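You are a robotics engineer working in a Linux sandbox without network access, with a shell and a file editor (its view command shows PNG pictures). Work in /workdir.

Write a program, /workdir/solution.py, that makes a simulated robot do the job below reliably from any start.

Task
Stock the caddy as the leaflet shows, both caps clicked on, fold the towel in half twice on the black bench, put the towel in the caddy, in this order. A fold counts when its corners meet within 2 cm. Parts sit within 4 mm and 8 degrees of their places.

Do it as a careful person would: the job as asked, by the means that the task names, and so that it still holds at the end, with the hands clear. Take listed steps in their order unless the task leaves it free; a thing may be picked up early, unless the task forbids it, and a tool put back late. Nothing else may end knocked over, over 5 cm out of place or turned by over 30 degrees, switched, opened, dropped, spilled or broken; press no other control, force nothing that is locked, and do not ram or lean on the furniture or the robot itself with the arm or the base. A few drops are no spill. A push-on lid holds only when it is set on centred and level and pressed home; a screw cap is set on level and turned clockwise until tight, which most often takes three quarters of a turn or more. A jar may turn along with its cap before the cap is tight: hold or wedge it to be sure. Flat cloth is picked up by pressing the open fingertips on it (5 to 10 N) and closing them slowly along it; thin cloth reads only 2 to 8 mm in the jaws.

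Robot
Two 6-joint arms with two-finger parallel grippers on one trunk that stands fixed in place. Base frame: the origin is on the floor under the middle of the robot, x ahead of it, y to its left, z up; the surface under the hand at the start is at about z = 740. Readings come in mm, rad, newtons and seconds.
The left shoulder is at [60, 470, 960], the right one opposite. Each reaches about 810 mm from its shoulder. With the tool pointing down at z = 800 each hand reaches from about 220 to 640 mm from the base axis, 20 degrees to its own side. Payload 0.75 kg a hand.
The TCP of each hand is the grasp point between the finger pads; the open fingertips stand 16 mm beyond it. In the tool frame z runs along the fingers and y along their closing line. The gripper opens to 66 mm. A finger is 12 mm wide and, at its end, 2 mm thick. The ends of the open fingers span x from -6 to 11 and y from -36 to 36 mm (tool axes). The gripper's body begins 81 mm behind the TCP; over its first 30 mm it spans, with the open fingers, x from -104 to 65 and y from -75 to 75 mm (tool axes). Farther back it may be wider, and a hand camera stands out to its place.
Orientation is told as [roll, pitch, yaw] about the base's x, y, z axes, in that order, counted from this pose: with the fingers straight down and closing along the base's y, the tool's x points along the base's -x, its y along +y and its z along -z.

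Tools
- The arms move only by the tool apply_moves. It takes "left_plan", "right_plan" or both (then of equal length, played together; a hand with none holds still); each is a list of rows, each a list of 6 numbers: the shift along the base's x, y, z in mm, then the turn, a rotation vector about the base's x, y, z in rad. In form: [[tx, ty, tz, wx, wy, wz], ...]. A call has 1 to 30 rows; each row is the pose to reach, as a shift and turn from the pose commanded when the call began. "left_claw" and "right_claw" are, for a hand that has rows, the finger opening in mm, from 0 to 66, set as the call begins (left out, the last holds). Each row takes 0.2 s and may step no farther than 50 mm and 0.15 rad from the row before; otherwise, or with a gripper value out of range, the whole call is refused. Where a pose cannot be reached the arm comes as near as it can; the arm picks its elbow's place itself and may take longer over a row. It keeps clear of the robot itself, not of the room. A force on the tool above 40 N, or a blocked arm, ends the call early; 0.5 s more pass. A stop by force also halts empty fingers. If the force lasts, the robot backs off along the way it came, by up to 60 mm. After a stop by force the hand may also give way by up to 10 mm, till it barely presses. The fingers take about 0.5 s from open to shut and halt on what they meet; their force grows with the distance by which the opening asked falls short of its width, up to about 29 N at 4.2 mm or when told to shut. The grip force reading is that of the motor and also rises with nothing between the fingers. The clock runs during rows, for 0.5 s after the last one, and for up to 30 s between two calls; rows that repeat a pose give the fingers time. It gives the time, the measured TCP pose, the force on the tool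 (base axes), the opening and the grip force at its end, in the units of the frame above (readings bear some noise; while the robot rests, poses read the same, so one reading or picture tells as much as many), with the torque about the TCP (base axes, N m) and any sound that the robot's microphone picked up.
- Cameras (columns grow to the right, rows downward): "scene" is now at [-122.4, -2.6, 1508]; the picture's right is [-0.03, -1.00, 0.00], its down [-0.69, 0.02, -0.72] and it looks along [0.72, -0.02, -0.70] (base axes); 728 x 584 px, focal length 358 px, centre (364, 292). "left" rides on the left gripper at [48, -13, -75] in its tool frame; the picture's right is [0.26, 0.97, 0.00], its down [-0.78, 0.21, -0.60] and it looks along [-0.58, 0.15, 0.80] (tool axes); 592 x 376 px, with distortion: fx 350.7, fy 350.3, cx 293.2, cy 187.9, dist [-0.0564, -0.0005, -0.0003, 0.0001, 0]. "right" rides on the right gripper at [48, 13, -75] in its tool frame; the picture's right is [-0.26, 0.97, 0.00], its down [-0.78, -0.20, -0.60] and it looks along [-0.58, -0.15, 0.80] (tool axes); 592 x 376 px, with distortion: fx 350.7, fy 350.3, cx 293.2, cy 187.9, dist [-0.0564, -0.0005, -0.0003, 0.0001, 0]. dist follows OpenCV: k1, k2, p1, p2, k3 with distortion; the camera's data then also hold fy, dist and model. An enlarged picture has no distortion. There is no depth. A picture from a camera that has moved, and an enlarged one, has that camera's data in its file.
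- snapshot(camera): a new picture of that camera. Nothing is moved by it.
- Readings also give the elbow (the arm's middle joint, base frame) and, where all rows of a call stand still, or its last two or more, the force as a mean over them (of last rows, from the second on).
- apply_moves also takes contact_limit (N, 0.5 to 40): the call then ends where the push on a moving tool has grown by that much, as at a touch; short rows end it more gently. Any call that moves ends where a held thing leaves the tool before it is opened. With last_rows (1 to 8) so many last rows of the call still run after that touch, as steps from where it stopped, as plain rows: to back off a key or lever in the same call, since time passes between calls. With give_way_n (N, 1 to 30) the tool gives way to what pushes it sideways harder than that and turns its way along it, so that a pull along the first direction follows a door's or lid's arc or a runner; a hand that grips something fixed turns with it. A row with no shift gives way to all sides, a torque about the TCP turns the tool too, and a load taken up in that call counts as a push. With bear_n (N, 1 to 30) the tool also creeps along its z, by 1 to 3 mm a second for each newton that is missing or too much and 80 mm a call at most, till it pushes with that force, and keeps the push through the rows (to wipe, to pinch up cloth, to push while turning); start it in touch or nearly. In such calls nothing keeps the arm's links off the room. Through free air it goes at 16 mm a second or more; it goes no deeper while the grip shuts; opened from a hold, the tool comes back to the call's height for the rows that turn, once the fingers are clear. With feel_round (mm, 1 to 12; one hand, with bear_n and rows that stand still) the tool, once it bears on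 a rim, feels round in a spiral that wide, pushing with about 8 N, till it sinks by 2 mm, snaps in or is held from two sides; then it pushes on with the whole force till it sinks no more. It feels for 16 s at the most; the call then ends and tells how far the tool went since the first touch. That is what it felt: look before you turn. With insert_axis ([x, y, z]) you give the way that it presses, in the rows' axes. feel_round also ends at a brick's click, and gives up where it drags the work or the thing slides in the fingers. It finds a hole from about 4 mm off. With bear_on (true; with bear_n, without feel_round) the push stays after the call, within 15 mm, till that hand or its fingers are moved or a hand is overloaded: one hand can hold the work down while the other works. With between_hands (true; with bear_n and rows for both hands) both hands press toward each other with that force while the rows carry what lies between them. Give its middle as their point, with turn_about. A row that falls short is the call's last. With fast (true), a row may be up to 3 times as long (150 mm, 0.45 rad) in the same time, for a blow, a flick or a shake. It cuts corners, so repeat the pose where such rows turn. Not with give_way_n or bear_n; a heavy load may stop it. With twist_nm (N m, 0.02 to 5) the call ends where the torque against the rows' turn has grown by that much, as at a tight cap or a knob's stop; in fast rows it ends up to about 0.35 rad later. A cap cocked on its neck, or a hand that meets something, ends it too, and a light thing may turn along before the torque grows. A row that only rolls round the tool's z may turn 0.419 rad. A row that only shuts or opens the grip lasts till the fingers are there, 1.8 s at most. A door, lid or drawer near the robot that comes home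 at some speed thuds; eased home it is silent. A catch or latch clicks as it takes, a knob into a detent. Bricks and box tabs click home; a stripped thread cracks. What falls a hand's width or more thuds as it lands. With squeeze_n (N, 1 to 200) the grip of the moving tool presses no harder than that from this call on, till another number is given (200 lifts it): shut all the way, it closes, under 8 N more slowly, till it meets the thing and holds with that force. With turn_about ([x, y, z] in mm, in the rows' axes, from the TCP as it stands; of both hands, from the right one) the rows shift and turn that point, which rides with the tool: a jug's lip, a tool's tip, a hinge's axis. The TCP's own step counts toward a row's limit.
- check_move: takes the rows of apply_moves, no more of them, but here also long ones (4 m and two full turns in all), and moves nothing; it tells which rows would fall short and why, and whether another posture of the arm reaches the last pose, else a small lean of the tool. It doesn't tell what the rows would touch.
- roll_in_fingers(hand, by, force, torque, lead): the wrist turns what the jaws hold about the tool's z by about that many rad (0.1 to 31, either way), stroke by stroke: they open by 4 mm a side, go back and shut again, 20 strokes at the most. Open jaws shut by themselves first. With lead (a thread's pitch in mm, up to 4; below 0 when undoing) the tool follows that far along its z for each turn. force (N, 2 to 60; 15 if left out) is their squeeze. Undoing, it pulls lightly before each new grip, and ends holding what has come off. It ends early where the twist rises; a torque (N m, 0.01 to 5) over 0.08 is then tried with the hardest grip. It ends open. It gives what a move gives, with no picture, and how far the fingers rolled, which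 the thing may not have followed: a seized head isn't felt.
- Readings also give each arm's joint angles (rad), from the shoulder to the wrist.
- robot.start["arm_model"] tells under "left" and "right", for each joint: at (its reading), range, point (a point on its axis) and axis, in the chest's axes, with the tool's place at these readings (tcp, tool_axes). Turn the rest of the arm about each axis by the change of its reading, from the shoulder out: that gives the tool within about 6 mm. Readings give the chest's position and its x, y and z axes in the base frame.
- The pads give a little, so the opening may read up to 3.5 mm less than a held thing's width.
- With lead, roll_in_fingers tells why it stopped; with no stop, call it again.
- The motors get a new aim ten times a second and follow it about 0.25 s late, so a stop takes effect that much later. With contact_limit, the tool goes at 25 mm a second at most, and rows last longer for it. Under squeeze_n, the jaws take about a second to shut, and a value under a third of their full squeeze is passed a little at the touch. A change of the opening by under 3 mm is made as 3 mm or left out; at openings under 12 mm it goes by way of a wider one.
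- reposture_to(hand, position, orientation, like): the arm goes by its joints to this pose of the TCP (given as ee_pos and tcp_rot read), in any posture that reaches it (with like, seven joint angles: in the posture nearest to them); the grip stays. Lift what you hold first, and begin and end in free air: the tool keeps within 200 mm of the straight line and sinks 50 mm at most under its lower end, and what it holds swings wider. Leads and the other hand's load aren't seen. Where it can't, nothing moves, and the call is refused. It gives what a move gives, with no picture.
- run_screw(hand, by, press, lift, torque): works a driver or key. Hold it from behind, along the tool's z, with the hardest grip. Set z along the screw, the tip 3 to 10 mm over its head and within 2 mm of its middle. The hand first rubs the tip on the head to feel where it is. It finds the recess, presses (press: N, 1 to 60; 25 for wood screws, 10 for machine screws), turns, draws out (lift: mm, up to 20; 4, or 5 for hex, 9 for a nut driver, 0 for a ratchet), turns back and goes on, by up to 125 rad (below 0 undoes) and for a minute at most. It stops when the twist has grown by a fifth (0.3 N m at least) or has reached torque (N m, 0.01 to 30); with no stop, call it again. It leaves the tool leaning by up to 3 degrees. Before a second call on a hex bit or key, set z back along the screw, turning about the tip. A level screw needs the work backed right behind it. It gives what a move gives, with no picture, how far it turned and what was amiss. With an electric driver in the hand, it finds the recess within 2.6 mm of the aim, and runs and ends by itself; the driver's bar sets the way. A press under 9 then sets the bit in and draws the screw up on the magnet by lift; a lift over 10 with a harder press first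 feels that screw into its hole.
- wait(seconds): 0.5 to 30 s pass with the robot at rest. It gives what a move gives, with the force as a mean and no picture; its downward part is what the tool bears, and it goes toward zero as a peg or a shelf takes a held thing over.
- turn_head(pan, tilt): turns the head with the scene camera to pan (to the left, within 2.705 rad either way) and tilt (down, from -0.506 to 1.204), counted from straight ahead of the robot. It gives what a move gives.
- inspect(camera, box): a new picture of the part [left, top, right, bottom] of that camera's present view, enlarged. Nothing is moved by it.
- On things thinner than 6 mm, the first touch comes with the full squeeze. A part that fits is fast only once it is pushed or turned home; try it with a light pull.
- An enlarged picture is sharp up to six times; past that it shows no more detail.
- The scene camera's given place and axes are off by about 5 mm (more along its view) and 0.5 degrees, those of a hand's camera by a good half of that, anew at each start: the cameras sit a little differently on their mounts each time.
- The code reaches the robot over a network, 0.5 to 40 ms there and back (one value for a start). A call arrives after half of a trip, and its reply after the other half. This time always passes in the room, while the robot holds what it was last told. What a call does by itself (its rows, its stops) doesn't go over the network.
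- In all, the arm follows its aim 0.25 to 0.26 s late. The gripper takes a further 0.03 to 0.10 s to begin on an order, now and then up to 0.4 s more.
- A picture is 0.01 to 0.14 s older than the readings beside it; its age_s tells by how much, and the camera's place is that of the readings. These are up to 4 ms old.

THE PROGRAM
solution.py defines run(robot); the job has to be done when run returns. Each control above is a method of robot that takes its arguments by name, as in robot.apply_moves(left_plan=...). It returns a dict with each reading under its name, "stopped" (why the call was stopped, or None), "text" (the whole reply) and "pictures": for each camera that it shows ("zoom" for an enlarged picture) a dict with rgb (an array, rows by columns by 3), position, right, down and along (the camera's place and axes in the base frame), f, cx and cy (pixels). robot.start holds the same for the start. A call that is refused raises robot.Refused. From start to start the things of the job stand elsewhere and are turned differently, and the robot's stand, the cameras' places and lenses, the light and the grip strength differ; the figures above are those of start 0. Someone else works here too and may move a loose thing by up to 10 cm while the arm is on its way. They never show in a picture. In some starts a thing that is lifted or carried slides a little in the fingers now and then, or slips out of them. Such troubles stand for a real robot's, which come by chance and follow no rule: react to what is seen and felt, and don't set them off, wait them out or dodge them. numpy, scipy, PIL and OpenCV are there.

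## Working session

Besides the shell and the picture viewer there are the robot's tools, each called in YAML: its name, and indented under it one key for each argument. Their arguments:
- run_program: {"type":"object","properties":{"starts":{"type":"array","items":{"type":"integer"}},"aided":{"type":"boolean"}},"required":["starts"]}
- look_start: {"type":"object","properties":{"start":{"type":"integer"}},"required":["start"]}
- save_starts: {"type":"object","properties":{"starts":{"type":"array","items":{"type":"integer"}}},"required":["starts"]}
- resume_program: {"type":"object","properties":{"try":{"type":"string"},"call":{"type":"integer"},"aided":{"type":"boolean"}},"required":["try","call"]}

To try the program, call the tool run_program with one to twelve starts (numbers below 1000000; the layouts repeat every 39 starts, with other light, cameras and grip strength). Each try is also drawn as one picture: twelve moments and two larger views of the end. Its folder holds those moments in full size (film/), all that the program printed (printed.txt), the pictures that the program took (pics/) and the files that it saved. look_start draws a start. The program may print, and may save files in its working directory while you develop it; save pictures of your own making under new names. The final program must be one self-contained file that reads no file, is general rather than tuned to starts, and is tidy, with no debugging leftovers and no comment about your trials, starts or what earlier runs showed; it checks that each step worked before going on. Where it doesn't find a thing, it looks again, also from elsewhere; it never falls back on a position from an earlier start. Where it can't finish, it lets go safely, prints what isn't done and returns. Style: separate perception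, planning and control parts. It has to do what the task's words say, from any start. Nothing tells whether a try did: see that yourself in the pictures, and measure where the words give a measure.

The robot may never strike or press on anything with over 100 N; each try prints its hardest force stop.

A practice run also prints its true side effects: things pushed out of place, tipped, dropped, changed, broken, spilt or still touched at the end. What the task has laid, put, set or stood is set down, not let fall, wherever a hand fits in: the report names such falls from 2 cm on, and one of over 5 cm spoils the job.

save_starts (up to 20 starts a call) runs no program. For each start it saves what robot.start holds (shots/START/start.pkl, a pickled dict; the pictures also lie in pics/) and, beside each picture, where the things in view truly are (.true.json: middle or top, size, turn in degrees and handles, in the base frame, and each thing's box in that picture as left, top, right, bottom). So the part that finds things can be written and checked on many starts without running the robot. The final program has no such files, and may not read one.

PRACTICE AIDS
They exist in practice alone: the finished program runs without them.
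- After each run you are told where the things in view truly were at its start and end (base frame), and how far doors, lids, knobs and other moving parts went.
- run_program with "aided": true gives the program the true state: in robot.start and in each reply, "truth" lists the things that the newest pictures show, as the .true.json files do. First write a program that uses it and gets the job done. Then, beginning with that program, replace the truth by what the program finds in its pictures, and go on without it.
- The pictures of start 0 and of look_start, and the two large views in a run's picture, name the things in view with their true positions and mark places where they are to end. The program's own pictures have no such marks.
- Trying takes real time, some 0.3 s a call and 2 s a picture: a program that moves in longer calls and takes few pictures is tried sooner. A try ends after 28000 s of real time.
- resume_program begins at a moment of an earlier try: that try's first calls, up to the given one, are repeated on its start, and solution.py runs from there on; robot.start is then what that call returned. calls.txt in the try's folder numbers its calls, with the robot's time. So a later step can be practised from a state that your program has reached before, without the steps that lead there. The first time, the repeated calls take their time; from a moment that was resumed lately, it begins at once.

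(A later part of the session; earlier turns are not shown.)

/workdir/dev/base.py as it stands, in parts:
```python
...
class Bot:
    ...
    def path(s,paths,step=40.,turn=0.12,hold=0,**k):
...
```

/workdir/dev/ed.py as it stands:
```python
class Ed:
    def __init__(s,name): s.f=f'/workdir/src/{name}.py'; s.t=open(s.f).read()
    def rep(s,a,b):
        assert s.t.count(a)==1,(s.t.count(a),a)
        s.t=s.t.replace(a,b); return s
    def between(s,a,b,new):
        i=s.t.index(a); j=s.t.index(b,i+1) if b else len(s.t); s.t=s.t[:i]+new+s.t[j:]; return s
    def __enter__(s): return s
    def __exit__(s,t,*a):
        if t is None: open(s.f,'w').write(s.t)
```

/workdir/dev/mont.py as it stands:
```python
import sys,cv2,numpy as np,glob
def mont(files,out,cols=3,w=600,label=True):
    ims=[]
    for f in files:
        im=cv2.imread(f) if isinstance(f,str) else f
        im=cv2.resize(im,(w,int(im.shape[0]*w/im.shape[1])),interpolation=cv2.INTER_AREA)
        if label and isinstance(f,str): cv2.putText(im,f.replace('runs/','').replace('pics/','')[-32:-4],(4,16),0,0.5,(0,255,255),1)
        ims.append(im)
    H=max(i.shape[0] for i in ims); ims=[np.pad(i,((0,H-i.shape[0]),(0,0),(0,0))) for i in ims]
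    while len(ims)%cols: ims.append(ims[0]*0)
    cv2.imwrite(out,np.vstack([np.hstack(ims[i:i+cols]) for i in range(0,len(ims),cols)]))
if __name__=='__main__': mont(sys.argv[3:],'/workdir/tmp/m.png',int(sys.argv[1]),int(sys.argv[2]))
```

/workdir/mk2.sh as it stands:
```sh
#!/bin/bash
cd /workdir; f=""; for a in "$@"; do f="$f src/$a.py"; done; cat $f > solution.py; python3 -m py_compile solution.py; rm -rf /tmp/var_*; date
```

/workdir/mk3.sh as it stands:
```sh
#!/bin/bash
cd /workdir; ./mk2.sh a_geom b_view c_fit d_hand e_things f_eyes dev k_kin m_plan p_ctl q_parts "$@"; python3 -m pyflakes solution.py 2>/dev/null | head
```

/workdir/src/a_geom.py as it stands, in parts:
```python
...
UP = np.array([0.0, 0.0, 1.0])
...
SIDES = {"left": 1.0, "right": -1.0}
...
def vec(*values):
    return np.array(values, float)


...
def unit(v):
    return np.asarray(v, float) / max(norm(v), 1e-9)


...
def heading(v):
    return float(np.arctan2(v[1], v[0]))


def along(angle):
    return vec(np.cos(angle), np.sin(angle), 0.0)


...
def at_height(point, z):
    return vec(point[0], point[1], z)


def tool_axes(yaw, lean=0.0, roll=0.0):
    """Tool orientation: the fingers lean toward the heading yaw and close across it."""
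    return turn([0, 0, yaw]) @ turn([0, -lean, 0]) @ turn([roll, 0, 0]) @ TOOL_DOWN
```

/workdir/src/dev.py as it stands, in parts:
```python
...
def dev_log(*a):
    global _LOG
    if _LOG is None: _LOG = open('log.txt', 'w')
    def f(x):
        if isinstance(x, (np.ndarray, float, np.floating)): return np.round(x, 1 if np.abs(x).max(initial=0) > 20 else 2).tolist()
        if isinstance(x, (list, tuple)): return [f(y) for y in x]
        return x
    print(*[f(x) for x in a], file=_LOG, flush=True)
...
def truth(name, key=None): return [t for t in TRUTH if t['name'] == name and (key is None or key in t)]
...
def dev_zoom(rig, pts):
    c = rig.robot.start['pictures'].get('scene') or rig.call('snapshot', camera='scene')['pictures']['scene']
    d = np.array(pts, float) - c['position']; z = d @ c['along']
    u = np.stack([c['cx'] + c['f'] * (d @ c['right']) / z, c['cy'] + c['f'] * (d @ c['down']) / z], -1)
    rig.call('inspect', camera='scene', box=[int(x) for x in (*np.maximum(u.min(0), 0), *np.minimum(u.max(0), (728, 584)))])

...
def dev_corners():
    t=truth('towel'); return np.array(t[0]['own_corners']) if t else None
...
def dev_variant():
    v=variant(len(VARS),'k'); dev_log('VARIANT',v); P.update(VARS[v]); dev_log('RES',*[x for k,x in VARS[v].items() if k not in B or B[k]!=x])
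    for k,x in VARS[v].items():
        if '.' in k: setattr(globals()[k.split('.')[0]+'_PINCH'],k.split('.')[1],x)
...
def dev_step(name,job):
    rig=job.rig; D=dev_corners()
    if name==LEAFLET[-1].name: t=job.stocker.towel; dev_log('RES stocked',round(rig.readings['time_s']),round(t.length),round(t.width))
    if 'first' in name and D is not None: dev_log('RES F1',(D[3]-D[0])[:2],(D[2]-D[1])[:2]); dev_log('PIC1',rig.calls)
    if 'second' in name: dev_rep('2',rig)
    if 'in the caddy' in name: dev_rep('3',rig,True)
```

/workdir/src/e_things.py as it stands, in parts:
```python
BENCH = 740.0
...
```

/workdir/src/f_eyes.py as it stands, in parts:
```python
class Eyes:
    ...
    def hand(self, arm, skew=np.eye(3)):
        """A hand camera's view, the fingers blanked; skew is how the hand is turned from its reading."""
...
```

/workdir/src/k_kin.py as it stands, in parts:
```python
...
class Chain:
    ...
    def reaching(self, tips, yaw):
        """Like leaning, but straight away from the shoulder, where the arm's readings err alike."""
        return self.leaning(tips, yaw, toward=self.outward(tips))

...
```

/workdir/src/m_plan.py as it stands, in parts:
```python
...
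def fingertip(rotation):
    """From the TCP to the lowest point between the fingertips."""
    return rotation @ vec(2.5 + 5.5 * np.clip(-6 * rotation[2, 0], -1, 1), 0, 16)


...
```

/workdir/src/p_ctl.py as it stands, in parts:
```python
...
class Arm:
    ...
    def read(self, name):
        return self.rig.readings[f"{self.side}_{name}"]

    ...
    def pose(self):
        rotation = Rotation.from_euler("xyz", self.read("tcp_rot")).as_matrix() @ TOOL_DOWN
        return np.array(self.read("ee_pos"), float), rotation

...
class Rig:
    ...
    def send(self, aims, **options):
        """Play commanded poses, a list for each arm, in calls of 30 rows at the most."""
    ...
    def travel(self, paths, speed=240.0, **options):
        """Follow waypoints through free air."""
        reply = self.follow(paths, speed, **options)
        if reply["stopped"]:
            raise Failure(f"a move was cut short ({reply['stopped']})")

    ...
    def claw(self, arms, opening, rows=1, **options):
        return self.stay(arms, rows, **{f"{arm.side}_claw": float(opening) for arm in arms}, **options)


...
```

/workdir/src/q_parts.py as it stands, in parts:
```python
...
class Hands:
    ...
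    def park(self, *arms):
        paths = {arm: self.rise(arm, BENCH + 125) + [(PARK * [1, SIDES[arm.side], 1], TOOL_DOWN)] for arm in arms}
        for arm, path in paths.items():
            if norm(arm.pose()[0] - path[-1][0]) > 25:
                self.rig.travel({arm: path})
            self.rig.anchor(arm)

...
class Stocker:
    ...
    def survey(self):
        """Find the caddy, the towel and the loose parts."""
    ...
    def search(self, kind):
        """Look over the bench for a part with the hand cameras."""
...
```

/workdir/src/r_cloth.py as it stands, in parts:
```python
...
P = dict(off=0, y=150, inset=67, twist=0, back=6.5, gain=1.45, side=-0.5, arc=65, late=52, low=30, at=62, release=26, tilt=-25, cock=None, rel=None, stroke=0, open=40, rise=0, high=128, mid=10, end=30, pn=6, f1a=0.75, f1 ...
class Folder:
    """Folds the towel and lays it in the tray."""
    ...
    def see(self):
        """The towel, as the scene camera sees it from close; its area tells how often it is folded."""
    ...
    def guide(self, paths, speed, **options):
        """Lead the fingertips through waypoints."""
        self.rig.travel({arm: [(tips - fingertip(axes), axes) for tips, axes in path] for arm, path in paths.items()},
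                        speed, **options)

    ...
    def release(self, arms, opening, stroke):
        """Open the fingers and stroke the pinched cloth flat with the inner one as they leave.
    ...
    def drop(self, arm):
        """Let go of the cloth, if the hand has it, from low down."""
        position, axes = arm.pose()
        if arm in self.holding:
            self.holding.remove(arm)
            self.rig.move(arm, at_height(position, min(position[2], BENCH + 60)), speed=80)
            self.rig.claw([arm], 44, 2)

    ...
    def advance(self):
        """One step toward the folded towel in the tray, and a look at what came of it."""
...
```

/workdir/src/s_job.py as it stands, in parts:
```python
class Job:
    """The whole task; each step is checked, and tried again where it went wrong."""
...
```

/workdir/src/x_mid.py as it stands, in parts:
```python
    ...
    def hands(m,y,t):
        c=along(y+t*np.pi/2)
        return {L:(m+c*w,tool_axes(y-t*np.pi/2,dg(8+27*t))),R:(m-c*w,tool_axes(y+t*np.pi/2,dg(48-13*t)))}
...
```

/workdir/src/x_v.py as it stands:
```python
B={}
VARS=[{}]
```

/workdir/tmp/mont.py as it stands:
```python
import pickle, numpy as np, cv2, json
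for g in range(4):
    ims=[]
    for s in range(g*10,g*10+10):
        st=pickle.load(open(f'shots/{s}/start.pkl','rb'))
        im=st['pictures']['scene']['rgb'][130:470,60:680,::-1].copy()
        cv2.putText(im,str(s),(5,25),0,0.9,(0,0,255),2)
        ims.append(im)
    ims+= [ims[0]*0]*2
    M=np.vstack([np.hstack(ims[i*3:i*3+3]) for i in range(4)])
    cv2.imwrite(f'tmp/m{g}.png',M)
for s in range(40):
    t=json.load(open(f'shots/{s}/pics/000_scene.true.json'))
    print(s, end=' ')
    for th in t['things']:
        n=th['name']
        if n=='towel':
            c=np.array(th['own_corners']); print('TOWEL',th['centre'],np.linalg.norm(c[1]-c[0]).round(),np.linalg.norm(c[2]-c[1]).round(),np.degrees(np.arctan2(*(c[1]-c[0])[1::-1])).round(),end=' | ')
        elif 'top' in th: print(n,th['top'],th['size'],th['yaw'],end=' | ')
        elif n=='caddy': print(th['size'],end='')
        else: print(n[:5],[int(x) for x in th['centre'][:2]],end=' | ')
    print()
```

View /workdir/tmp/m.png

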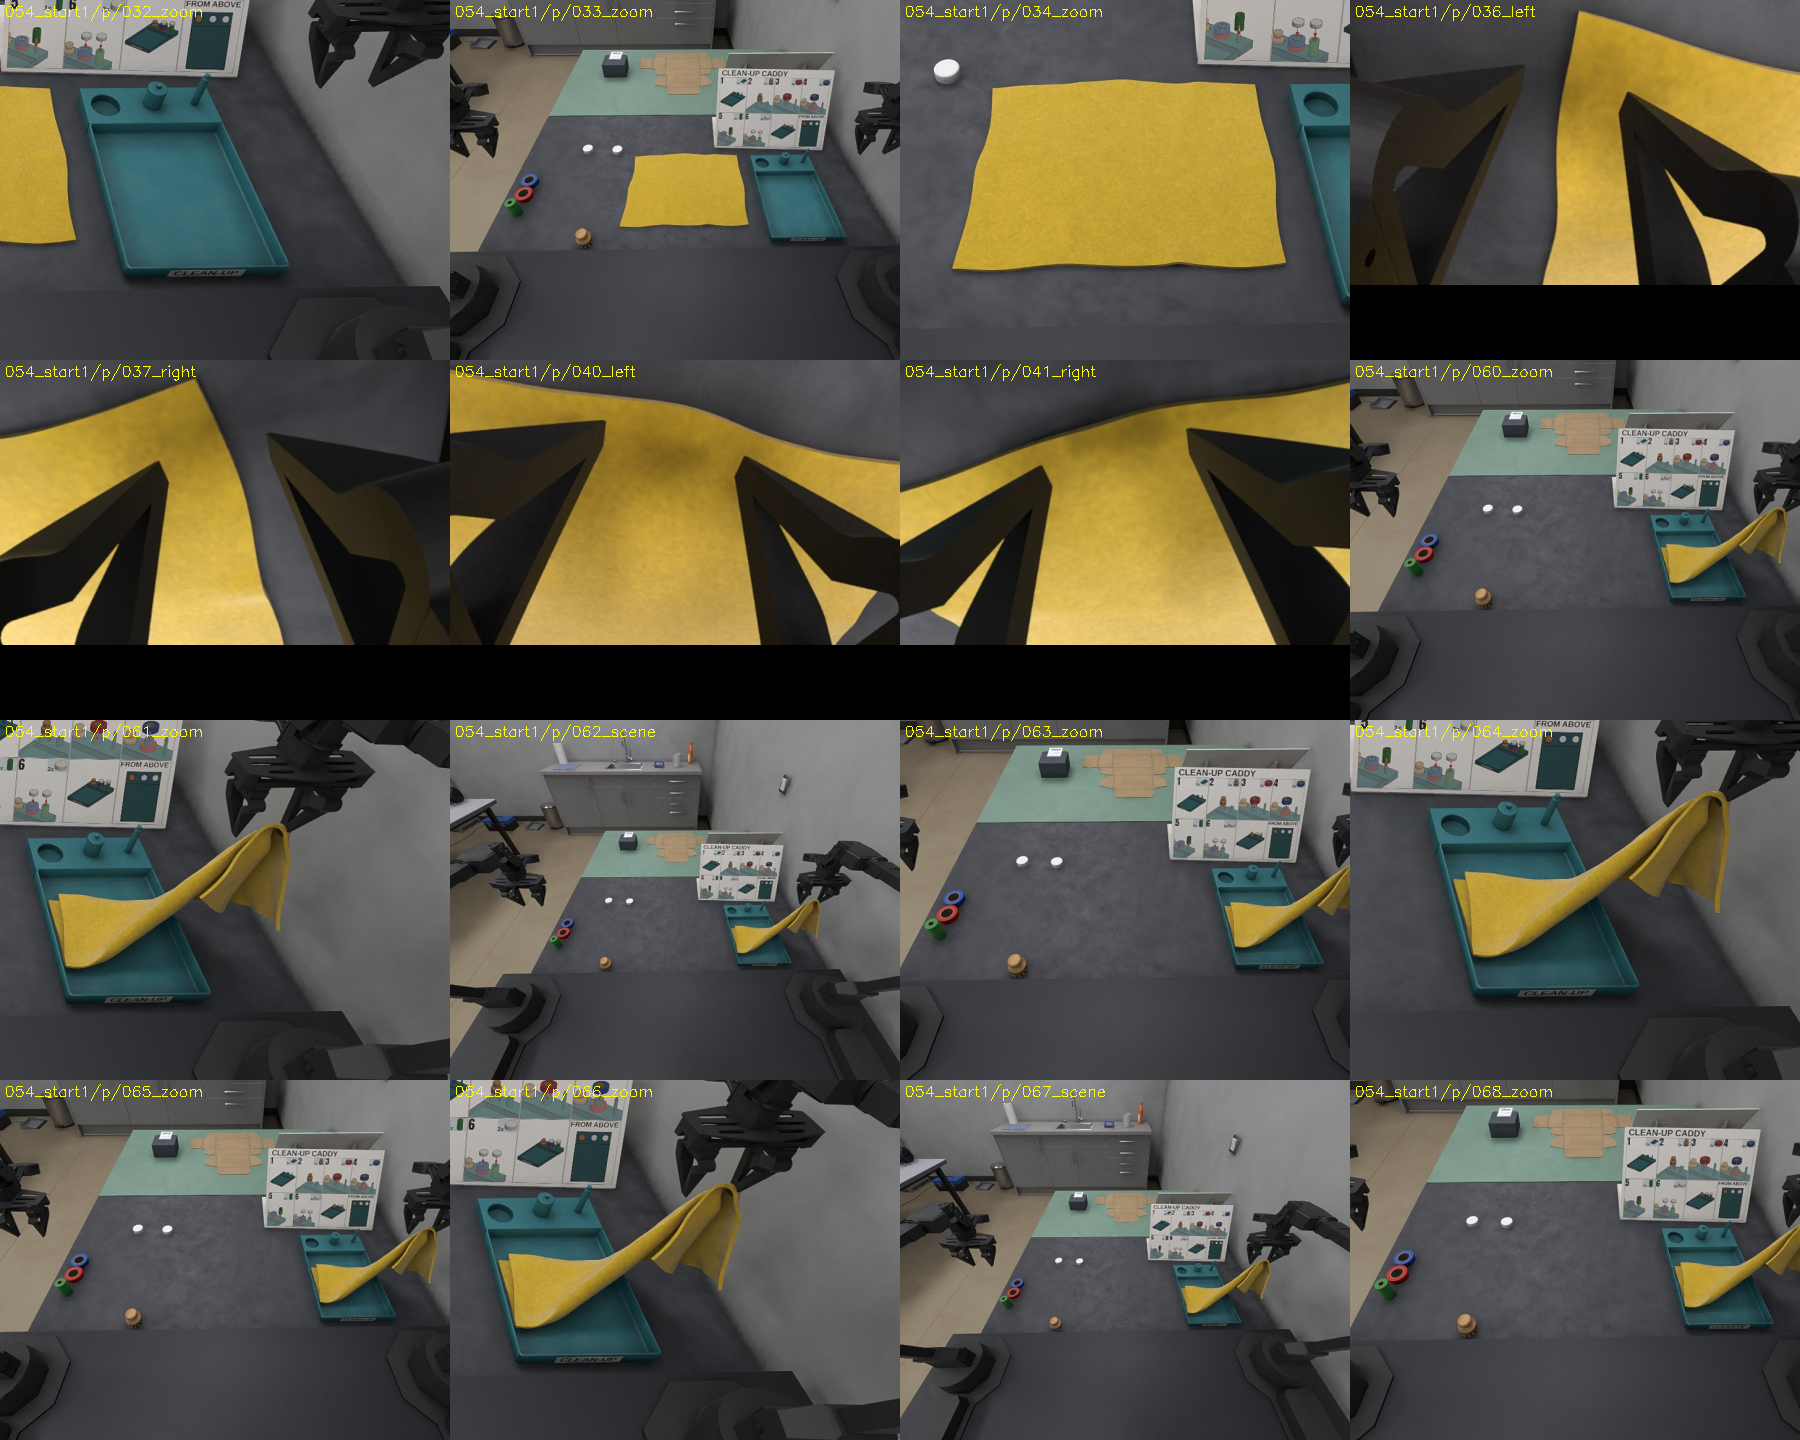

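```bash
cd /workdir
sed -n 108,113p runs/054_start1/calls.txt; cat > tmp/ops.py <<'E'
import glob,re,collections,numpy as np
D=collections.defaultdict(list)
for f in sorted(glob.glob('runs/0[345]*_*/log.txt')):
    if not (37<=int(f[5:8])): continue
    L=open(f).read().split('\n')
    for i,l in enumerate(L):
        if "'squeeze_n': 6" in l and ' L [' in l and ' R [' in l:
            o=[float(x) for x in re.findall(r' op (\S+)',l)]; o2=[float(x) for x in re.findall(r' op (\S+)',L[i+1])]; b=re.search(r"'bear_n': (\S+),",l)[1]
            if len(o2)==2:
                for k in (0,1): D[b].append((o[k],o2[k],f[5:-8],'LR'[k]))
for b,v in D.items():
    o=np.array([x[0] for x in v]); print(b,len(v),np.histogram(o,[0,4,5,6,7,8,10,12,15,20,30,70])[0]); print('   ',sorted(v)[-6:])
E
python3 tmp/ops.py; cat src/x_u.py; sed -n 1,49p src/k_kin.py
```

```text
108 159.7 s reposture_to
109 163.7 s apply_moves
110 167.3 s apply_moves
111 168.4 s apply_moves
112 170.1 s apply_moves
113 171.5 s apply_moves
9 122 [ 2  2  6  6  4 20 29 41 10  1  1]
    [(17.5, 7.3, '043_start23', 'L'), (17.6, 4.8, '043_start101', 'L'), (17.6, 7.4, '043_start101', 'L'), (19.5, 4.2, '043_start101', 'L'), (20.8, 4.2, '043_start101', 'R'), (30.4, 5.2, '043_start23', 'R')]
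5 182 [ 2  9 47 26 16 45 23 14  0  0  0]
    [(13.0, 11.2, '045_start30', 'L'), (13.5, 4.2, '044_start22', 'R'), (13.8, 4.8, '048_start30', 'R'), (14.5, 7.3, '043_start37', 'R'), (14.6, 11.8, '045_start34', 'L'), (14.7, 8.4, '054_start1', 'R')]
14 50 [ 0  0  0  0  1  1  2 31 15  0  0]
    [(15.5, 4.6, '043_start27', 'R'), (15.5, 7.1, '043_start27', 'L'), (15.6, 5.3, '043_start15', 'L'), (16.0, 4.2, '043_start27', 'L'), (16.8, 4.2, '043_start27', 'R'), (17.2, 4.2, '043_start27', 'R')]
3 56 [ 0  2 38  8  2  4  2  0  0  0  0]
    [(8.2, 8.2, '043_start48', 'R'), (8.2, 8.2, '043_start48', 'R'), (8.4, 8.4, '043_start62', 'L'), (9.9, 4.2, '043_start48', 'L'), (10.1, 4.2, '043_start48', 'L'), (11.1, 4.4, '043_start62', 'R')]
8 2 [0 0 0 0 0 0 0 1 1 0 0]
    [(13.6, 6.0, '044_start19', 'R'), (15.2, 6.8, '044_start19', 'L')]
X=vec(1,0,0); Y=vec(0,1,0)
def run(robot):
    job=Job(robot); rig=job.rig; F=job.folder; L,R=rig.left,rig.right; A=[L,R]; st=job.stocker
    def show(tag):
        dev_zoom(rig,[[220,400,740],[220,-260,740],[600,400,800],[600,-260,800]]); dev_log('PICU',rig.calls)
        D=dev_corners(); dev_log('RES',tag,D[:,:2],truth('towel')[0]['top_z'])
    show('held')
    F.guide({a:[(a.pose()[0]+fingertip(a.pose()[1])-17*UP,a.pose()[1])] for a in A},60)
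    F.release(A,54,np.zeros(3)); show('released')
    st.filled=list(LEAFLET); st.survey()
    for k in range(3):
        try: F.advance(); break
        except Failure as e: dev_log('RES FAIL',str(e))
    show('end'); D=dev_corners(); dev_log('RES F1',(D[3]-D[0])[:2],(D[2]-D[1])[:2])
# ======================================================================
# Planning
# ======================================================================

class Chain:
    """Kinematics of one arm, and how its soft joints trail their aim."""

    MOVING = [0, 1, 3, 4, 5, 6]

    def __init__(self, start, side):
        model = start["arm_model"][side]
        origin, axes = np.array(start["chest position"]), np.array(start["chest axes"])
        self.home = np.array(model["at"])[self.MOVING]
        self.limits = np.array(model["range"])[self.MOVING]
        self.points = np.array(model["point"])[self.MOVING] @ axes + origin
        self.axes = [unit(a) for a in np.array(model["axis"])[self.MOVING] @ axes]
        self.tcp = np.array(model["tcp"]) @ axes + origin
        self.tool = turn(turn_of((np.array(model["tool_axes"]) @ axes).T))
        self.shoulder = self.points[1]
        self.hand_length = norm(self.tcp - self.points[4])
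        self.length = norm(self.points[2] - self.shoulder) + norm(self.points[4] - self.points[2])

    def stretch(self, position, rotation):
        """How far the wrist is from the shoulder at this pose, as a share of the arm's length."""
        return norm(position - self.hand_length * rotation[:, 2] - self.shoulder) / self.length

    def least_lean(self, point):
        """How far the tool has to lean away from the shoulder to reach a point with ease."""
        leans, offset = np.arange(-0.3, 1.2, 0.02), point - self.shoulder
        wrist = np.hypot(norm(offset[:2]) - self.hand_length * np.sin(leans), offset[2] + self.hand_length * np.cos(leans))
        return min(leans[wrist < 0.95 * self.length], default=np.inf)

    def leaning(self, tips, yaw, tilt=np.eye(3), toward=None):
        """Tool axes at this yaw and tilt that lean no more than it takes to get the fingertips to a point.

        They lean toward the given heading, or else toward the yaw, which keeps both fingertips level.
        """
        hinge = np.cross(along(yaw if toward is None else toward), UP)
        choices = [tilt @ turn(lean * hinge) @ tool_axes(yaw) for lean in np.arange(0, 1.0, 0.02)]
        return min(choices, key=lambda axes: max(0.955, self.stretch(tips - fingertip(axes), axes)))

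    def reaching(self, tips, yaw):
        """Like leaning, but straight away from the shoulder, where the arm's readings err alike."""
        return self.leaning(tips, yaw, toward=self.outward(tips))

    def outward(self, point):
        return heading(point - self.shoulder)

    def forward(self, joints):
```

```bash
cd /workdir; cat > src/x_u.py <<'E'
X=vec(1,0,0); Y=vec(0,1,0)
def run(robot):
    job=Job(robot); rig=job.rig; F=job.folder; L,R=rig.left,rig.right; A=[L,R]; st=job.stocker
    def show(tag):
        dev_zoom(rig,[[280,100,740],[280,-160,740],[520,100,830],[520,-160,830]]); dev_log('PICU',rig.calls)
        D=dev_corners(); dev_log('RES',tag,D[:,:2],truth('towel')[0]['top_z'],R.read('force'),R.pose()[0])
    show('held')
    rig.claw([R],24,2)
    p,ax=R.pose(); tips=p+fingertip(ax)
    new=tool_axes(np.pi/2,0.95)
    F.guide({R:[(tips+[-15,0,10],ax),(tips+[-15,0,22],new)]},80); show('leaned'); job.eyes.hand(R)
    for k in range(1,5):
        F.guide({R:[(R.pose()[0]+fingertip(new)-12*new[:,2],new)]},60); show('pull'); job.eyes.hand(R)
E
./mk3.sh r_cloth x_v s_job x_u
```

```text
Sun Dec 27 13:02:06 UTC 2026
```

resume_program:
  try: "054_start1"
  call: 110
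  aided: true

```text
start 1: the program ran to its end; ended at 179 s after 24 calls; force stops 0; side effects: caddy towel is still touched; picture: runs/055_start1/film.png
truly, at the start (base frame, mm): round brush middle [244.0, 275.0, 768.0], turned 168.0 degrees; red tape roll middle [540.0, 407.0, 749.0], turned -113.0 degrees; blue tape roll middle [335.0, 242.0, 749.0], turned -109.0 degrees; waste bag roll middle [310.0, 405.0, 770.0], turned 28.0 degrees; peg cap middle [614.0, 235.0, 748.0], turned -56.0 degrees; peg cap middle [620.0, 350.0, 748.0], turned 21.0 degrees; towel middle [419.0, -24.0, 743.0], its own corners [[274.0, 190.0, 743.0], [261.0, -212.0, 743.0], [557.0, -231.0, 743.0], [571.0, 170.0, 743.0]], 100% lying open; black bench top [514.0, -30.0, 740.0], turned 0.0 degrees; caddy top [360.0, -375.0, 744.0], turned -90.0 degrees; caddy middle [398.0, -375.0, 790.0], turned -90.0 degrees
truly, at the end (base frame, mm): round brush middle [244.0, 275.0, 768.0], turned 168.0 degrees; red tape roll middle [407.0, 513.0, 749.0], turned -115.0 degrees; blue tape roll middle [464.0, 516.0, 749.0], turned -109.0 degrees; waste bag roll middle [345.0, 513.0, 770.0], turned 29.0 degrees; peg cap middle [614.0, 235.0, 748.0], turned -56.0 degrees; peg cap middle [620.0, 350.0, 748.0], turned 21.0 degrees; towel middle [416.0, 131.0, 755.0], its own corners [[501.0, 330.0, 743.0], [434.0, -64.0, 743.0], [449.0, -78.0, 744.0], [509.0, 317.0, 749.0]], 47% lying open; black bench top [514.0, -30.0, 740.0], turned 0.0 degrees; caddy top [360.0, -375.0, 744.0], turned -90.0 degrees; caddy middle [398.0, -375.0, 790.0], turned -90.0 degrees
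```

```bash
cd /workdir; grep -h "RES" runs/055_*/log.txt | cut -c1-300; python3 dev/mont.py 4 450 $(ls runs/055_start1/p/*.png | tail -11)
```

```text
RES held [[504.0, 357.0], [491.0, -43.0], [507.0, -55.0], [514.0, 346.0]] 768.0 [1.8, 1.6, 4.5] [364.5, -26.6, 761.4]
RES leaned [[504.0, 352.0], [474.0, -48.0], [490.0, -61.0], [513.0, 340.0]] 769.0 [3.0, 7.1, -6.0] [348.1, -35.3, 771.8]
RES pull [[504.0, 352.0], [473.0, -48.0], [488.0, -61.0], [513.0, 340.0]] 773.0 [4.6, 5.7, -7.1] [350.8, -38.0, 776.5]
RES pull [[504.0, 344.0], [449.0, -53.0], [465.0, -66.0], [513.0, 331.0]] 793.0 [-5.5, -2.9, 3.7] [351.4, -49.8, 787.1]
RES pull [[503.0, 338.0], [444.0, -58.0], [460.0, -72.0], [511.0, 325.0]] 799.0 [4.6, 10.3, -8.4] [348.8, -56.8, 795.3]
RES pull [[501.0, 330.0], [434.0, -64.0], [449.0, -78.0], [509.0, 317.0]] 808.0 [4.7, 11.3, -7.5] [344.9, -62.8, 805.7]
```

View /workdir/tmp/m.png

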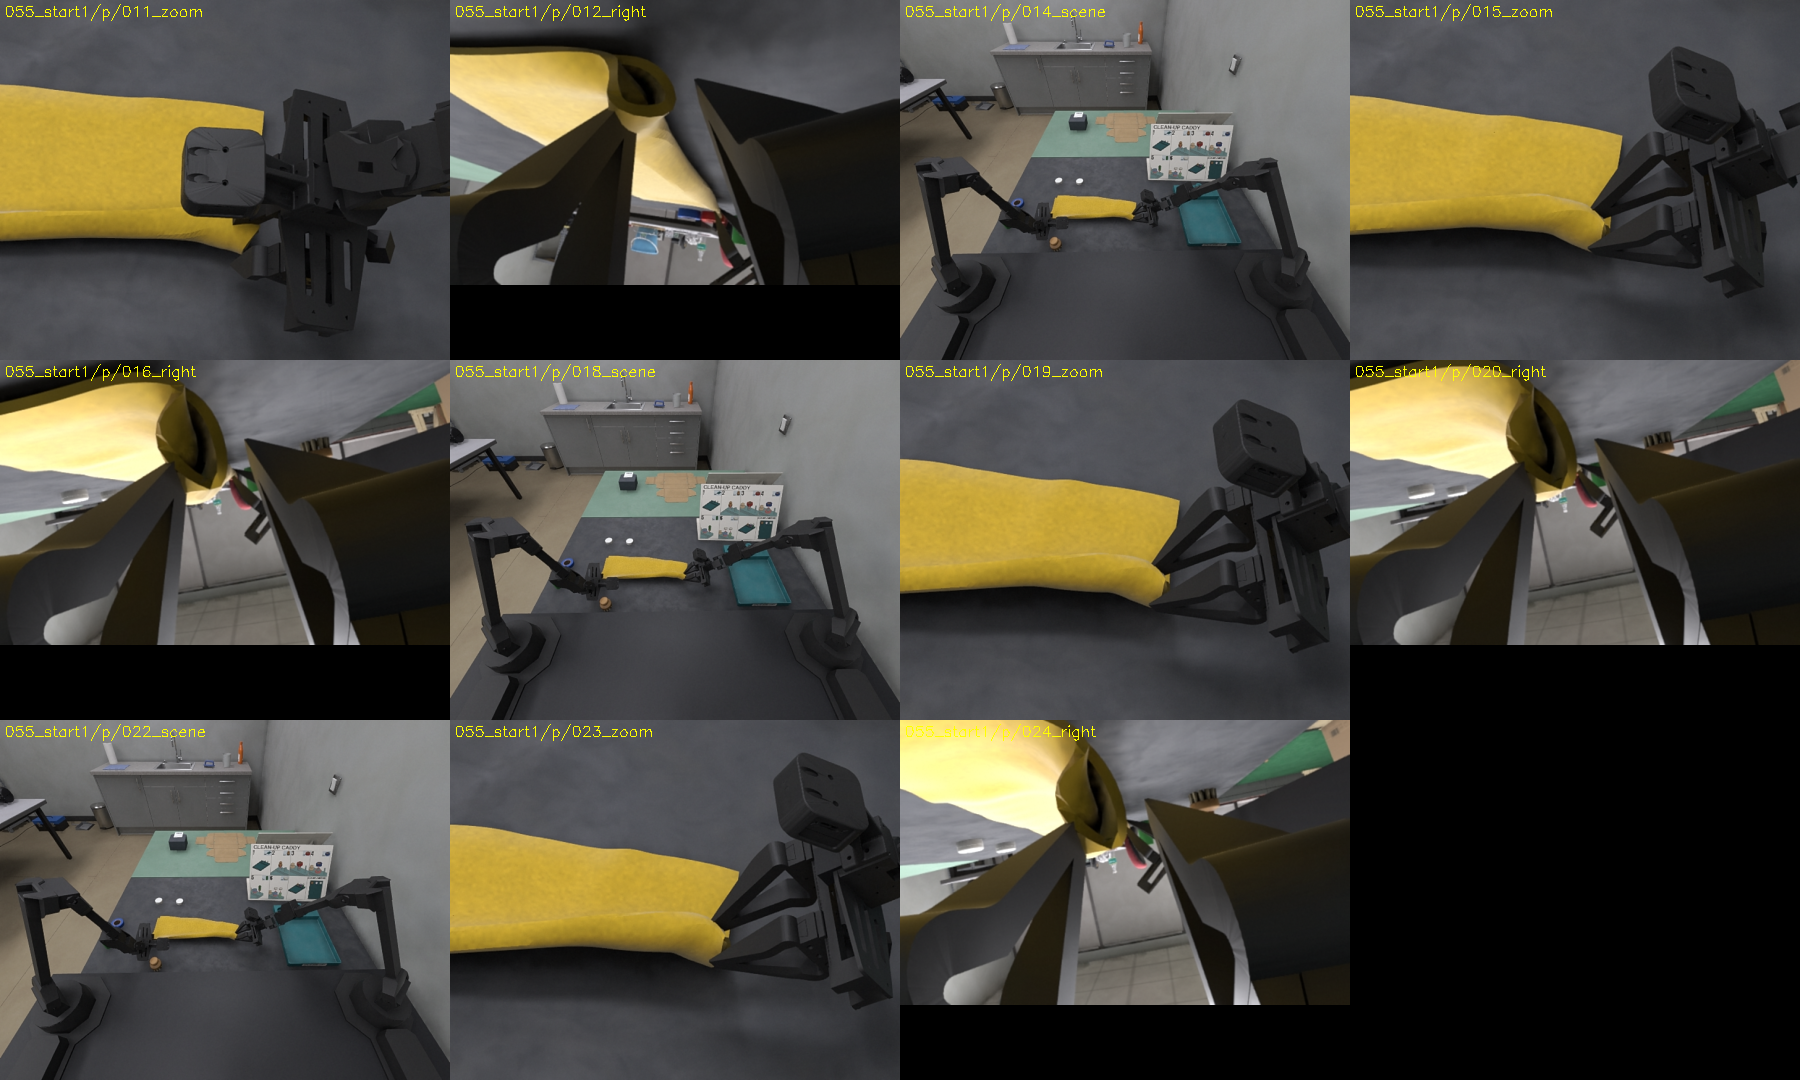

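```bash
cd /workdir; cat > src/x_u.py <<'E'
X=vec(1,0,0); Y=vec(0,1,0)
def run(robot):
    job=Job(robot); rig=job.rig; F=job.folder; L,R=rig.left,rig.right; A=[L,R]; st=job.stocker
    def show(tag):
        dev_zoom(rig,[[280,380,740],[280,-160,740],[520,380,830],[520,-160,830]]); dev_log('PICU',rig.calls)
        D=dev_corners(); dev_log('RES',tag,D[:,:2],truth('towel')[0]['top_z'],R.read('force'),R.pose()[0],L.read('force'),L.pose()[0],L.opening)
    rig.claw([R],24,2)
    p,ax=R.pose(); tips=p+fingertip(ax)
    new=tool_axes(np.pi/2,0.95)
    F.guide({R:[(tips+[0,0,10],ax),(tips+[0,0,25],new)]},80); show('leaned')
    for k in range(1,7):
        rig.send({R:[(R.aim[0]+s*vec(0,-12,3),R.aim[1]) for s in (.5,1)],L:[(L.aim[0]+s*vec(0,12,0),L.aim[1]) for s in (.5,1)]}); show('pull')
E
./mk3.sh r_cloth x_v s_job x_u
```

```text
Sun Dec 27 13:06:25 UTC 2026
```

resume_program:
  try: "054_start1"
  call: 110
  aided: true

```text
start 1: the program ran to its end; ended at 178 s after 23 calls; force stops 0; side effects: caddy towel is still touched; picture: runs/056_start1/film.png
truly, at the start (base frame, mm): round brush middle [244.0, 275.0, 768.0], turned 168.0 degrees; red tape roll middle [540.0, 407.0, 749.0], turned -113.0 degrees; blue tape roll middle [335.0, 242.0, 749.0], turned -109.0 degrees; waste bag roll middle [310.0, 405.0, 770.0], turned 28.0 degrees; peg cap middle [614.0, 235.0, 748.0], turned -56.0 degrees; peg cap middle [620.0, 350.0, 748.0], turned 21.0 degrees; towel middle [419.0, -24.0, 743.0], its own corners [[274.0, 190.0, 743.0], [261.0, -212.0, 743.0], [557.0, -231.0, 743.0], [571.0, 170.0, 743.0]], 100% lying open; black bench top [514.0, -30.0, 740.0], turned 0.0 degrees; caddy top [360.0, -375.0, 744.0], turned -90.0 degrees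; caddy middle [398.0, -375.0, 790.0], turned -90.0 degrees
truly, at the end (base frame, mm): round brush middle [244.0, 275.0, 768.0], turned 168.0 degrees; red tape roll middle [407.0, 513.0, 749.0], turned -115.0 degrees; blue tape roll middle [464.0, 516.0, 749.0], turned -109.0 degrees; waste bag roll middle [345.0, 513.0, 770.0], turned 29.0 degrees; peg cap middle [614.0, 235.0, 748.0], turned -56.0 degrees; peg cap middle [620.0, 350.0, 748.0], turned 21.0 degrees; towel middle [416.0, 149.0, 755.0], its own corners [[500.0, 351.0, 743.0], [443.0, -46.0, 743.0], [458.0, -59.0, 745.0], [503.0, 337.0, 749.0]], 48% lying open; black bench top [514.0, -30.0, 740.0], turned 0.0 degrees; caddy top [360.0, -375.0, 744.0], turned -90.0 degrees; caddy middle [398.0, -375.0, 790.0], turned -90.0 degrees
```

```bash
cd /workdir; grep -h "RES" runs/056_*/log.txt | cut -c1-300; python3 dev/mont.py 4 450 $(ls runs/056_start1/p/*zoom.png | tail -8)
```

```text
RES leaned [[503.0, 357.0], [488.0, -44.0], [504.0, -56.0], [513.0, 345.0]] 770.0 [4.8, 8.4, -5.5] [364.0, -36.0, 773.5] [0.7, -0.4, 0.9] [363.5, 331.3, 759.9] 3.9
RES pull [[502.0, 355.0], [481.0, -45.0], [496.0, -57.0], [512.0, 343.0]] 774.0 [5.2, 8.4, -6.3] [360.2, -42.1, 777.5] [3.0, -7.7, -3.2] [362.3, 335.0, 759.2] 3.9
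RES pull [[500.0, 355.0], [475.0, -43.0], [491.0, -55.0], [509.0, 343.0]] 781.0 [3.2, 10.7, -7.3] [356.8, -48.6, 783.8] [3.0, -9.7, -2.9] [361.7, 341.8, 759.9] 3.9
RES pull [[499.0, 356.0], [475.0, -43.0], [491.0, -54.0], [509.0, 344.0]] 788.0 [3.5, 14.9, -8.2] [351.5, -52.2, 790.8] [2.7, -14.6, -2.1] [362.8, 345.4, 761.0] 3.9
RES pull [[499.0, 356.0], [466.0, -43.0], [481.0, -55.0], [507.0, 343.0]] 794.0 [4.1, 20.3, -10.0] [345.5, -55.4, 796.5] [1.4, -19.9, -1.1] [362.6, 348.1, 762.7] 3.9
RES pull [[499.0, 354.0], [454.0, -45.0], [469.0, -57.0], [505.0, 341.0]] 801.0 [2.2, 27.0, -10.1] [338.0, -58.7, 803.9] [1.2, -26.8, -1.6] [362.9, 350.7, 764.1] 3.6
RES pull [[500.0, 351.0], [443.0, -46.0], [458.0, -59.0], [503.0, 337.0]] 808.0 [2.9, 32.7, -12.0] [333.0, -61.6, 811.1] [0.5, -33.2, -0.7] [364.4, 352.4, 766.4] 3.6
```

```bash
cd /workdir; cat > src/x_u.py <<'E'
X=vec(1,0,0); Y=vec(0,1,0)
def run(robot):
    job=Job(robot); rig=job.rig; F=job.folder; L,R=rig.left,rig.right; A=[L,R]; st=job.stocker
    def show(tag):
        dev_zoom(rig,[[280,120,740],[280,-160,740],[480,120,830],[480,-160,830]]); dev_log('PICU',rig.calls)
        D=dev_corners(); dev_log('RES',tag,D[1:3,:2],truth('towel')[0]['top_z'],R.read('force'),R.pose()[0],L.read('force'))
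    rig.claw([R],30,2)
    p,ax=R.pose(); tips=p+fingertip(ax); far=tips+15*ax[:,1]*np.sign(ax[0,1]); sg=np.sign(ax[0,1]); far=at_height(far,765)
    l0=L.aim
    for yaw in (np.pi/2-1.2,np.pi/2-0.4,np.pi/2+0.4,np.pi/2+1.2):
        new=tool_axes(yaw,0.0)
        F.guide({R:[(far-15*sg*new[:,1],new)]},100); show('yaw')
        rig.send({R:[(R.aim[0]+s*vec(0,-50,10),R.aim[1]) for s in np.linspace(.2,1,5)],L:[(l0[0]+s*vec(0,50,0),l0[1]) for s in np.linspace(.2,1,5)]}); show('pull')
        if R.read('force')[1]<12: break
        rig.send({R:[(R.aim[0]-s*vec(0,-50,10),R.aim[1]) for s in np.linspace(.2,1,5)],L:[(l0[0]+(1-s)*vec(0,50,0),l0[1]) for s in np.linspace(.2,1,5)]})
E
./mk3.sh r_cloth x_v s_job x_u
```

```text
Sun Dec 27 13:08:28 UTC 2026
```

resume_program:
  try: "054_start1"
  call: 110
  aided: true

```text
start 1: the program ran to its end; ended at 175 s after 8 calls; force stops 0; side effects: caddy towel is still touched; picture: runs/057_start1/film.png
truly, at the start (base frame, mm): round brush middle [244.0, 275.0, 768.0], turned 168.0 degrees; red tape roll middle [540.0, 407.0, 749.0], turned -113.0 degrees; blue tape roll middle [335.0, 242.0, 749.0], turned -109.0 degrees; waste bag roll middle [310.0, 405.0, 770.0], turned 28.0 degrees; peg cap middle [614.0, 235.0, 748.0], turned -56.0 degrees; peg cap middle [620.0, 350.0, 748.0], turned 21.0 degrees; towel middle [419.0, -24.0, 743.0], its own corners [[274.0, 190.0, 743.0], [261.0, -212.0, 743.0], [557.0, -231.0, 743.0], [571.0, 170.0, 743.0]], 100% lying open; black bench top [514.0, -30.0, 740.0], turned 0.0 degrees; caddy top [360.0, -375.0, 744.0], turned -90.0 degrees; caddy middle [398.0, -375.0, 790.0], turned -90.0 degrees
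truly, at the end (base frame, mm): round brush middle [244.0, 275.0, 768.0], turned 168.0 degrees; red tape roll middle [407.0, 513.0, 749.0], turned -115.0 degrees; blue tape roll middle [464.0, 516.0, 749.0], turned -109.0 degrees; peg cap middle [614.0, 235.0, 748.0], turned -56.0 degrees; peg cap middle [620.0, 350.0, 748.0], turned 21.0 degrees; towel middle [432.0, 191.0, 746.0], its own corners [[498.0, 397.0, 743.0], [481.0, -3.0, 743.0], [491.0, -12.0, 748.0], [510.0, 385.0, 749.0]], 53% lying open; black bench top [514.0, -30.0, 740.0], turned 0.0 degrees; caddy top [360.0, -375.0, 744.0], turned -90.0 degrees; caddy middle [398.0, -375.0, 790.0], turned -90.0 degrees; leaflet middle [713.0, -358.0, 873.0], turned -93.0 degrees
```

```bash
cd /workdir; grep -h "RES" runs/057_*/log.txt | cut -c1-300; python3 dev/mont.py 4 450 $(ls runs/057_start1/p/*zoom.png | tail -8)
```

```text
RES yaw [[485.0, -46.0], [495.0, -55.0]] 767.0 [-8.3, -12.1, 3.0] [379.5, -18.6, 769.7] [0.6, -0.8, 1.9]
RES pull [[481.0, -3.0], [491.0, -12.0]] 762.0 [8.1, 11.3, -4.5] [379.0, -67.8, 770.3] [2.7, -3.5, -3.3]
```

```bash
cd /workdir
grep -H "^RES op" runs/04[3-9]_*/log.txt | awk 'NF==4 && ($3<3.2||$4<3.2)'; grep -h "^RES" runs/043_start48/log.txt | head -3
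cat > tmp/e5.py <<'E'
import sys; sys.path.insert(0,'dev')
from ed import Ed
with Ed('r_cloth') as e:
    e.rep("""        rig.claw(arms, 0, 2, squeeze_n=200, **pressing)
""","""        rig.claw(arms, 0, 2, squeeze_n=200, **pressing)
        self.holding.sort(key=lambda arm: -arm.opening)
""")
    e.rep("self.holding.update(arms)","self.holding = list(arms)")
    e.rep("self.holding = set()","self.holding = []")
    e.rep("self.release(arms, way.opening, np.zeros(3))","self.release(way.opening)")
    e.rep("self.release(arms, 24, ","self.release(24, ")
    e.rep("self.release([arm], 44, ","self.release(44, ")
    e.rep("""self.release([arm], P["open"], np.zeros(3))""","""self.release(P["open"])""")
    e.between("    def release(self, arms, opening, stroke):","    def drop(self, arm):",'''    def release(self, opening, stroke=np.zeros(3)):
        """Open the fingers and stroke the pinched cloth flat with the inner one as they leave.

        Of two hands, the one that pinched up more goes first, past the towel's edge: the other keeps
        the towel from coming along if it has caught on a fingertip.
        """
        arms = list(self.holding)
        for arm in arms:
            self.rig.claw([arm], opening, 2)
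            self.holding.remove(arm)
            position, axes = arm.pose()
            aside = P["aside"] * axes[:, 0] * [1, 1, 0] * (len(arms) > 1)
            off = stroke + 12 * unit(stroke) + 25 * UP
            self.rig.travel({arm: [(position + step, axes) for step in (stroke, off + aside)]}, 110)
            if self.holding:
                self.unhook(arm, self.holding[0], position + fingertip(axes))
            self.rig.travel({arm: [(arm.pose()[0] + 35 * UP, arm.pose()[1])]}, 110, **{f"{arm.side}_claw": 60.0})
        self.hands.park(*arms)

    def unhook(self, arm, holder, spot):
        """While the towel tugs at an open hand, pull along its closing line, to peel the cloth off either pad."""
        inward = unit((holder.pose()[0] - spot) * [1, 1, 0])
        for swing in (1.2, -1.2):
            tug = (np.array(arm.read("force")) - holder.read("force")) @ inward
            dev_log("RES tug", tug)  # dev
            if tug < 19:
                return
            axes = arm.chain.reaching(spot, heading(inward) + swing * P.get("sw", 1) * SIDES[arm.side])
            self.guide({arm: [(at_height(spot, BENCH + 30), axes)]}, 100)
            self.guide({arm: [(at_height(spot - far * inward, BENCH + 45), axes) for far in (20, 60)]}, 80)

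''')
E
python3 tmp/e5.py; cat > src/x_u.py <<'E'
def run(robot):
    dev_variant()
    job=Job(robot); rig=job.rig; F=job.folder; L,R=rig.left,rig.right; st=job.stocker
    F.holding=[R,L]
    F.release(24, -P["f1s"] * along(0)); t,_=F.see(); dev_step('first',job)
    st.survey()
    F.advance(); dev_step('second',job)
E
echo 'B={}
VARS=[{"sw":-1}]' > src/x_v.py; ./mk3.sh r_cloth x_v s_job x_u;  rm -rf /tmp/var_k
```

```text
runs/043_start140/log.txt:RES op 0.0 4.0
runs/043_start23/log.txt:RES op 0.7 4.5
runs/044_start19/log.txt:RES op 0.0 4.4
RES 3 0
RES op 4.5 3.8
RES 37
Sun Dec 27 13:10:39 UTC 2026
```

resume_program:
  try: "054_start1"
  call: 110
  aided: true

```text
start 1: the program crashed; ended at 204 s after 23 calls; force stops 0; side effects: caddy towel is still touched; picture: runs/058_start1/film.png
truly, at the start (base frame, mm): round brush middle [244.0, 275.0, 768.0], turned 168.0 degrees; red tape roll middle [540.0, 407.0, 749.0], turned -113.0 degrees; blue tape roll middle [335.0, 242.0, 749.0], turned -109.0 degrees; waste bag roll middle [310.0, 405.0, 770.0], turned 28.0 degrees; peg cap middle [614.0, 235.0, 748.0], turned -56.0 degrees; peg cap middle [620.0, 350.0, 748.0], turned 21.0 degrees; towel middle [419.0, -24.0, 743.0], its own corners [[274.0, 190.0, 743.0], [261.0, -212.0, 743.0], [557.0, -231.0, 743.0], [571.0, 170.0, 743.0]], 100% lying open; black bench top [514.0, -30.0, 740.0], turned 0.0 degrees; caddy top [360.0, -375.0, 744.0], turned -90.0 degrees; caddy middle [398.0, -375.0, 790.0], turned -90.0 degrees
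truly, at the end (base frame, mm): round brush middle [243.0, 273.0, 768.0], turned 167.0 degrees; red tape roll middle [407.0, 513.0, 749.0], turned -115.0 degrees; blue tape roll middle [464.0, 516.0, 749.0], turned -109.0 degrees; waste bag roll middle [345.0, 513.0, 770.0], turned 29.0 degrees; peg cap middle [614.0, 235.0, 748.0], turned -56.0 degrees; peg cap middle [620.0, 350.0, 748.0], turned 21.0 degrees; towel middle [356.0, -433.0, 845.0], its own corners [[425.0, -278.0, 747.0], [281.0, -460.0, 919.0], [256.0, -529.0, 912.0], [446.0, -304.0, 747.0]], 27% lying open; black bench top [514.0, -30.0, 740.0], turned 0.0 degrees; caddy top [360.0, -375.0, 744.0], turned -90.0 degrees; caddy middle [398.0, -375.0, 790.0], turned -90.0 degrees; leaflet middle [713.0, -358.0, 873.0], turned -93.0 degrees
Traceback (most recent call last):
  File "solution.py", line 2136, in run
    F.advance(); dev_step('second',job)
    ~~~~~~~~~^^
  File "solution.py", line 2042, in advance
    self.fold_across(towel)
    ~~~~~~~~~~~~~~~~^^^^^^^
  File "solution.py", line 1977, in fold_across
    moving, lying = (strip.edge(hem + 35 * side * left - P["inset"] * ahead, side * left) for hem, side in zip(hems, (1, -1)))
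    ^^^^^^^^^^^^^
  File "solution.py", line 1977, in <genexpr>
    moving, lying = (strip.edge(hem + 35 * side * left - P["inset"] * ahead, side * left) for hem, side in zip(hems, (1, -1)))
                     ~~~~~~~~~~^^^^^^^^^^^^^^^^^^^^^^^^^^^^^^^^^^^^^^^^^^^^^^^^^^^^^^^^^^
  File "solution.py", line 651, in edge
    raise Failure("the towel's edge is not where it should be")
<run_path>.Failure: the towel's edge is not where it should be
```

```bash
cd /workdir; grep -h "RES\|apply" runs/058_*/log.txt | cut -c1-200 | head -24;  grep -h "RES" runs/058_*/log.txt | tail -6; python3 dev/mont.py 4 450 $(ls runs/058_start1/p/*zoom.png | sed -n '2p;$p')
```

```text
RES -1
 # 2 168.5 apply R [364.4, -26.5, 761.5] F [2.5, 1.8, 5.1] op 23.7 {'right_claw': 24.0} 
 # 3 170.2 apply R [318.2, -63.2, 784.4] F [4.6, 19.4, -4.7] op 24.6  
RES tug 27.1
 # 4 175.0 apply R [376.0, -45.4, 776.8] F [-8.4, -9.5, 3.2] op 24.6  
 # 5 176.7 apply R [367.9, -76.0, 801.9] F [7.7, 15.5, -3.9] op 25.5  
RES tug 19.43
 # 6 183.3 apply R [375.0, -40.8, 784.2] F [-6.8, -5.7, 2.3] op 24.0  
 # 7 184.8 apply R [377.5, -35.6, 781.9] F [-2.6, -2.4, 1.7] op 24.0  
 # 8 186.3 apply R [359.1, -61.5, 806.3] F [5.9, 25.0, -4.5] op 22.5  
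 # 9 187.6 apply R [356.8, -59.8, 839.8] F [0.7, 21.0, -9.4] op 57.6 {'right_claw': 60.0} 
 # 10 188.8 apply L [362.9, 330.7, 759.7] F [2.0, -0.3, 2.1] op 24.3 {'left_claw': 24.0} 
 # 11 190.5 apply L [324.1, 383.3, 780.7] F [1.8, -3.0, -6.7] op 24.3  
 # 12 191.8 apply L [318.5, 387.0, 813.8] F [1.3, -2.1, -6.2] op 60.3 {'left_claw': 60.0} 
 # 13 196.1 apply R [334.1, -485.8, 1027.5] F [0.2, 1.1, -5.4] op 60.6  
 # 15 202.3 apply L [332.7, 484.9, 1027.8] F [-6.2, -0.6, -4.1] op 60.3  
RES F1 [21.0, -26.0] [-25.0, -69.0]
RES -1
RES tug 27.1
RES tug 19.43
RES F1 [21.0, -26.0] [-25.0, -69.0]
```

```bash
cd /workdir; echo 'B={}
VARS=[{"sw":1}]' > src/x_v.py; ./mk3.sh r_cloth x_v s_job x_u;  rm -rf /tmp/var_k; python3 dev/mont.py 4 450 $(ls runs/057_start1/p/*zoom.png | tail -8) runs/057_start1/film/*0[4-9]*.png; ls runs/057_start1/film
```

```text
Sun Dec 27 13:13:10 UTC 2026
00_164s.png
01_164s.png
02_167s.png
03_167s.png
04_167s.png
05_173s.png
06_173s.png
07_175s.png
08_175s.png
09_175s.png
10_175s.png
11_175s.png
```

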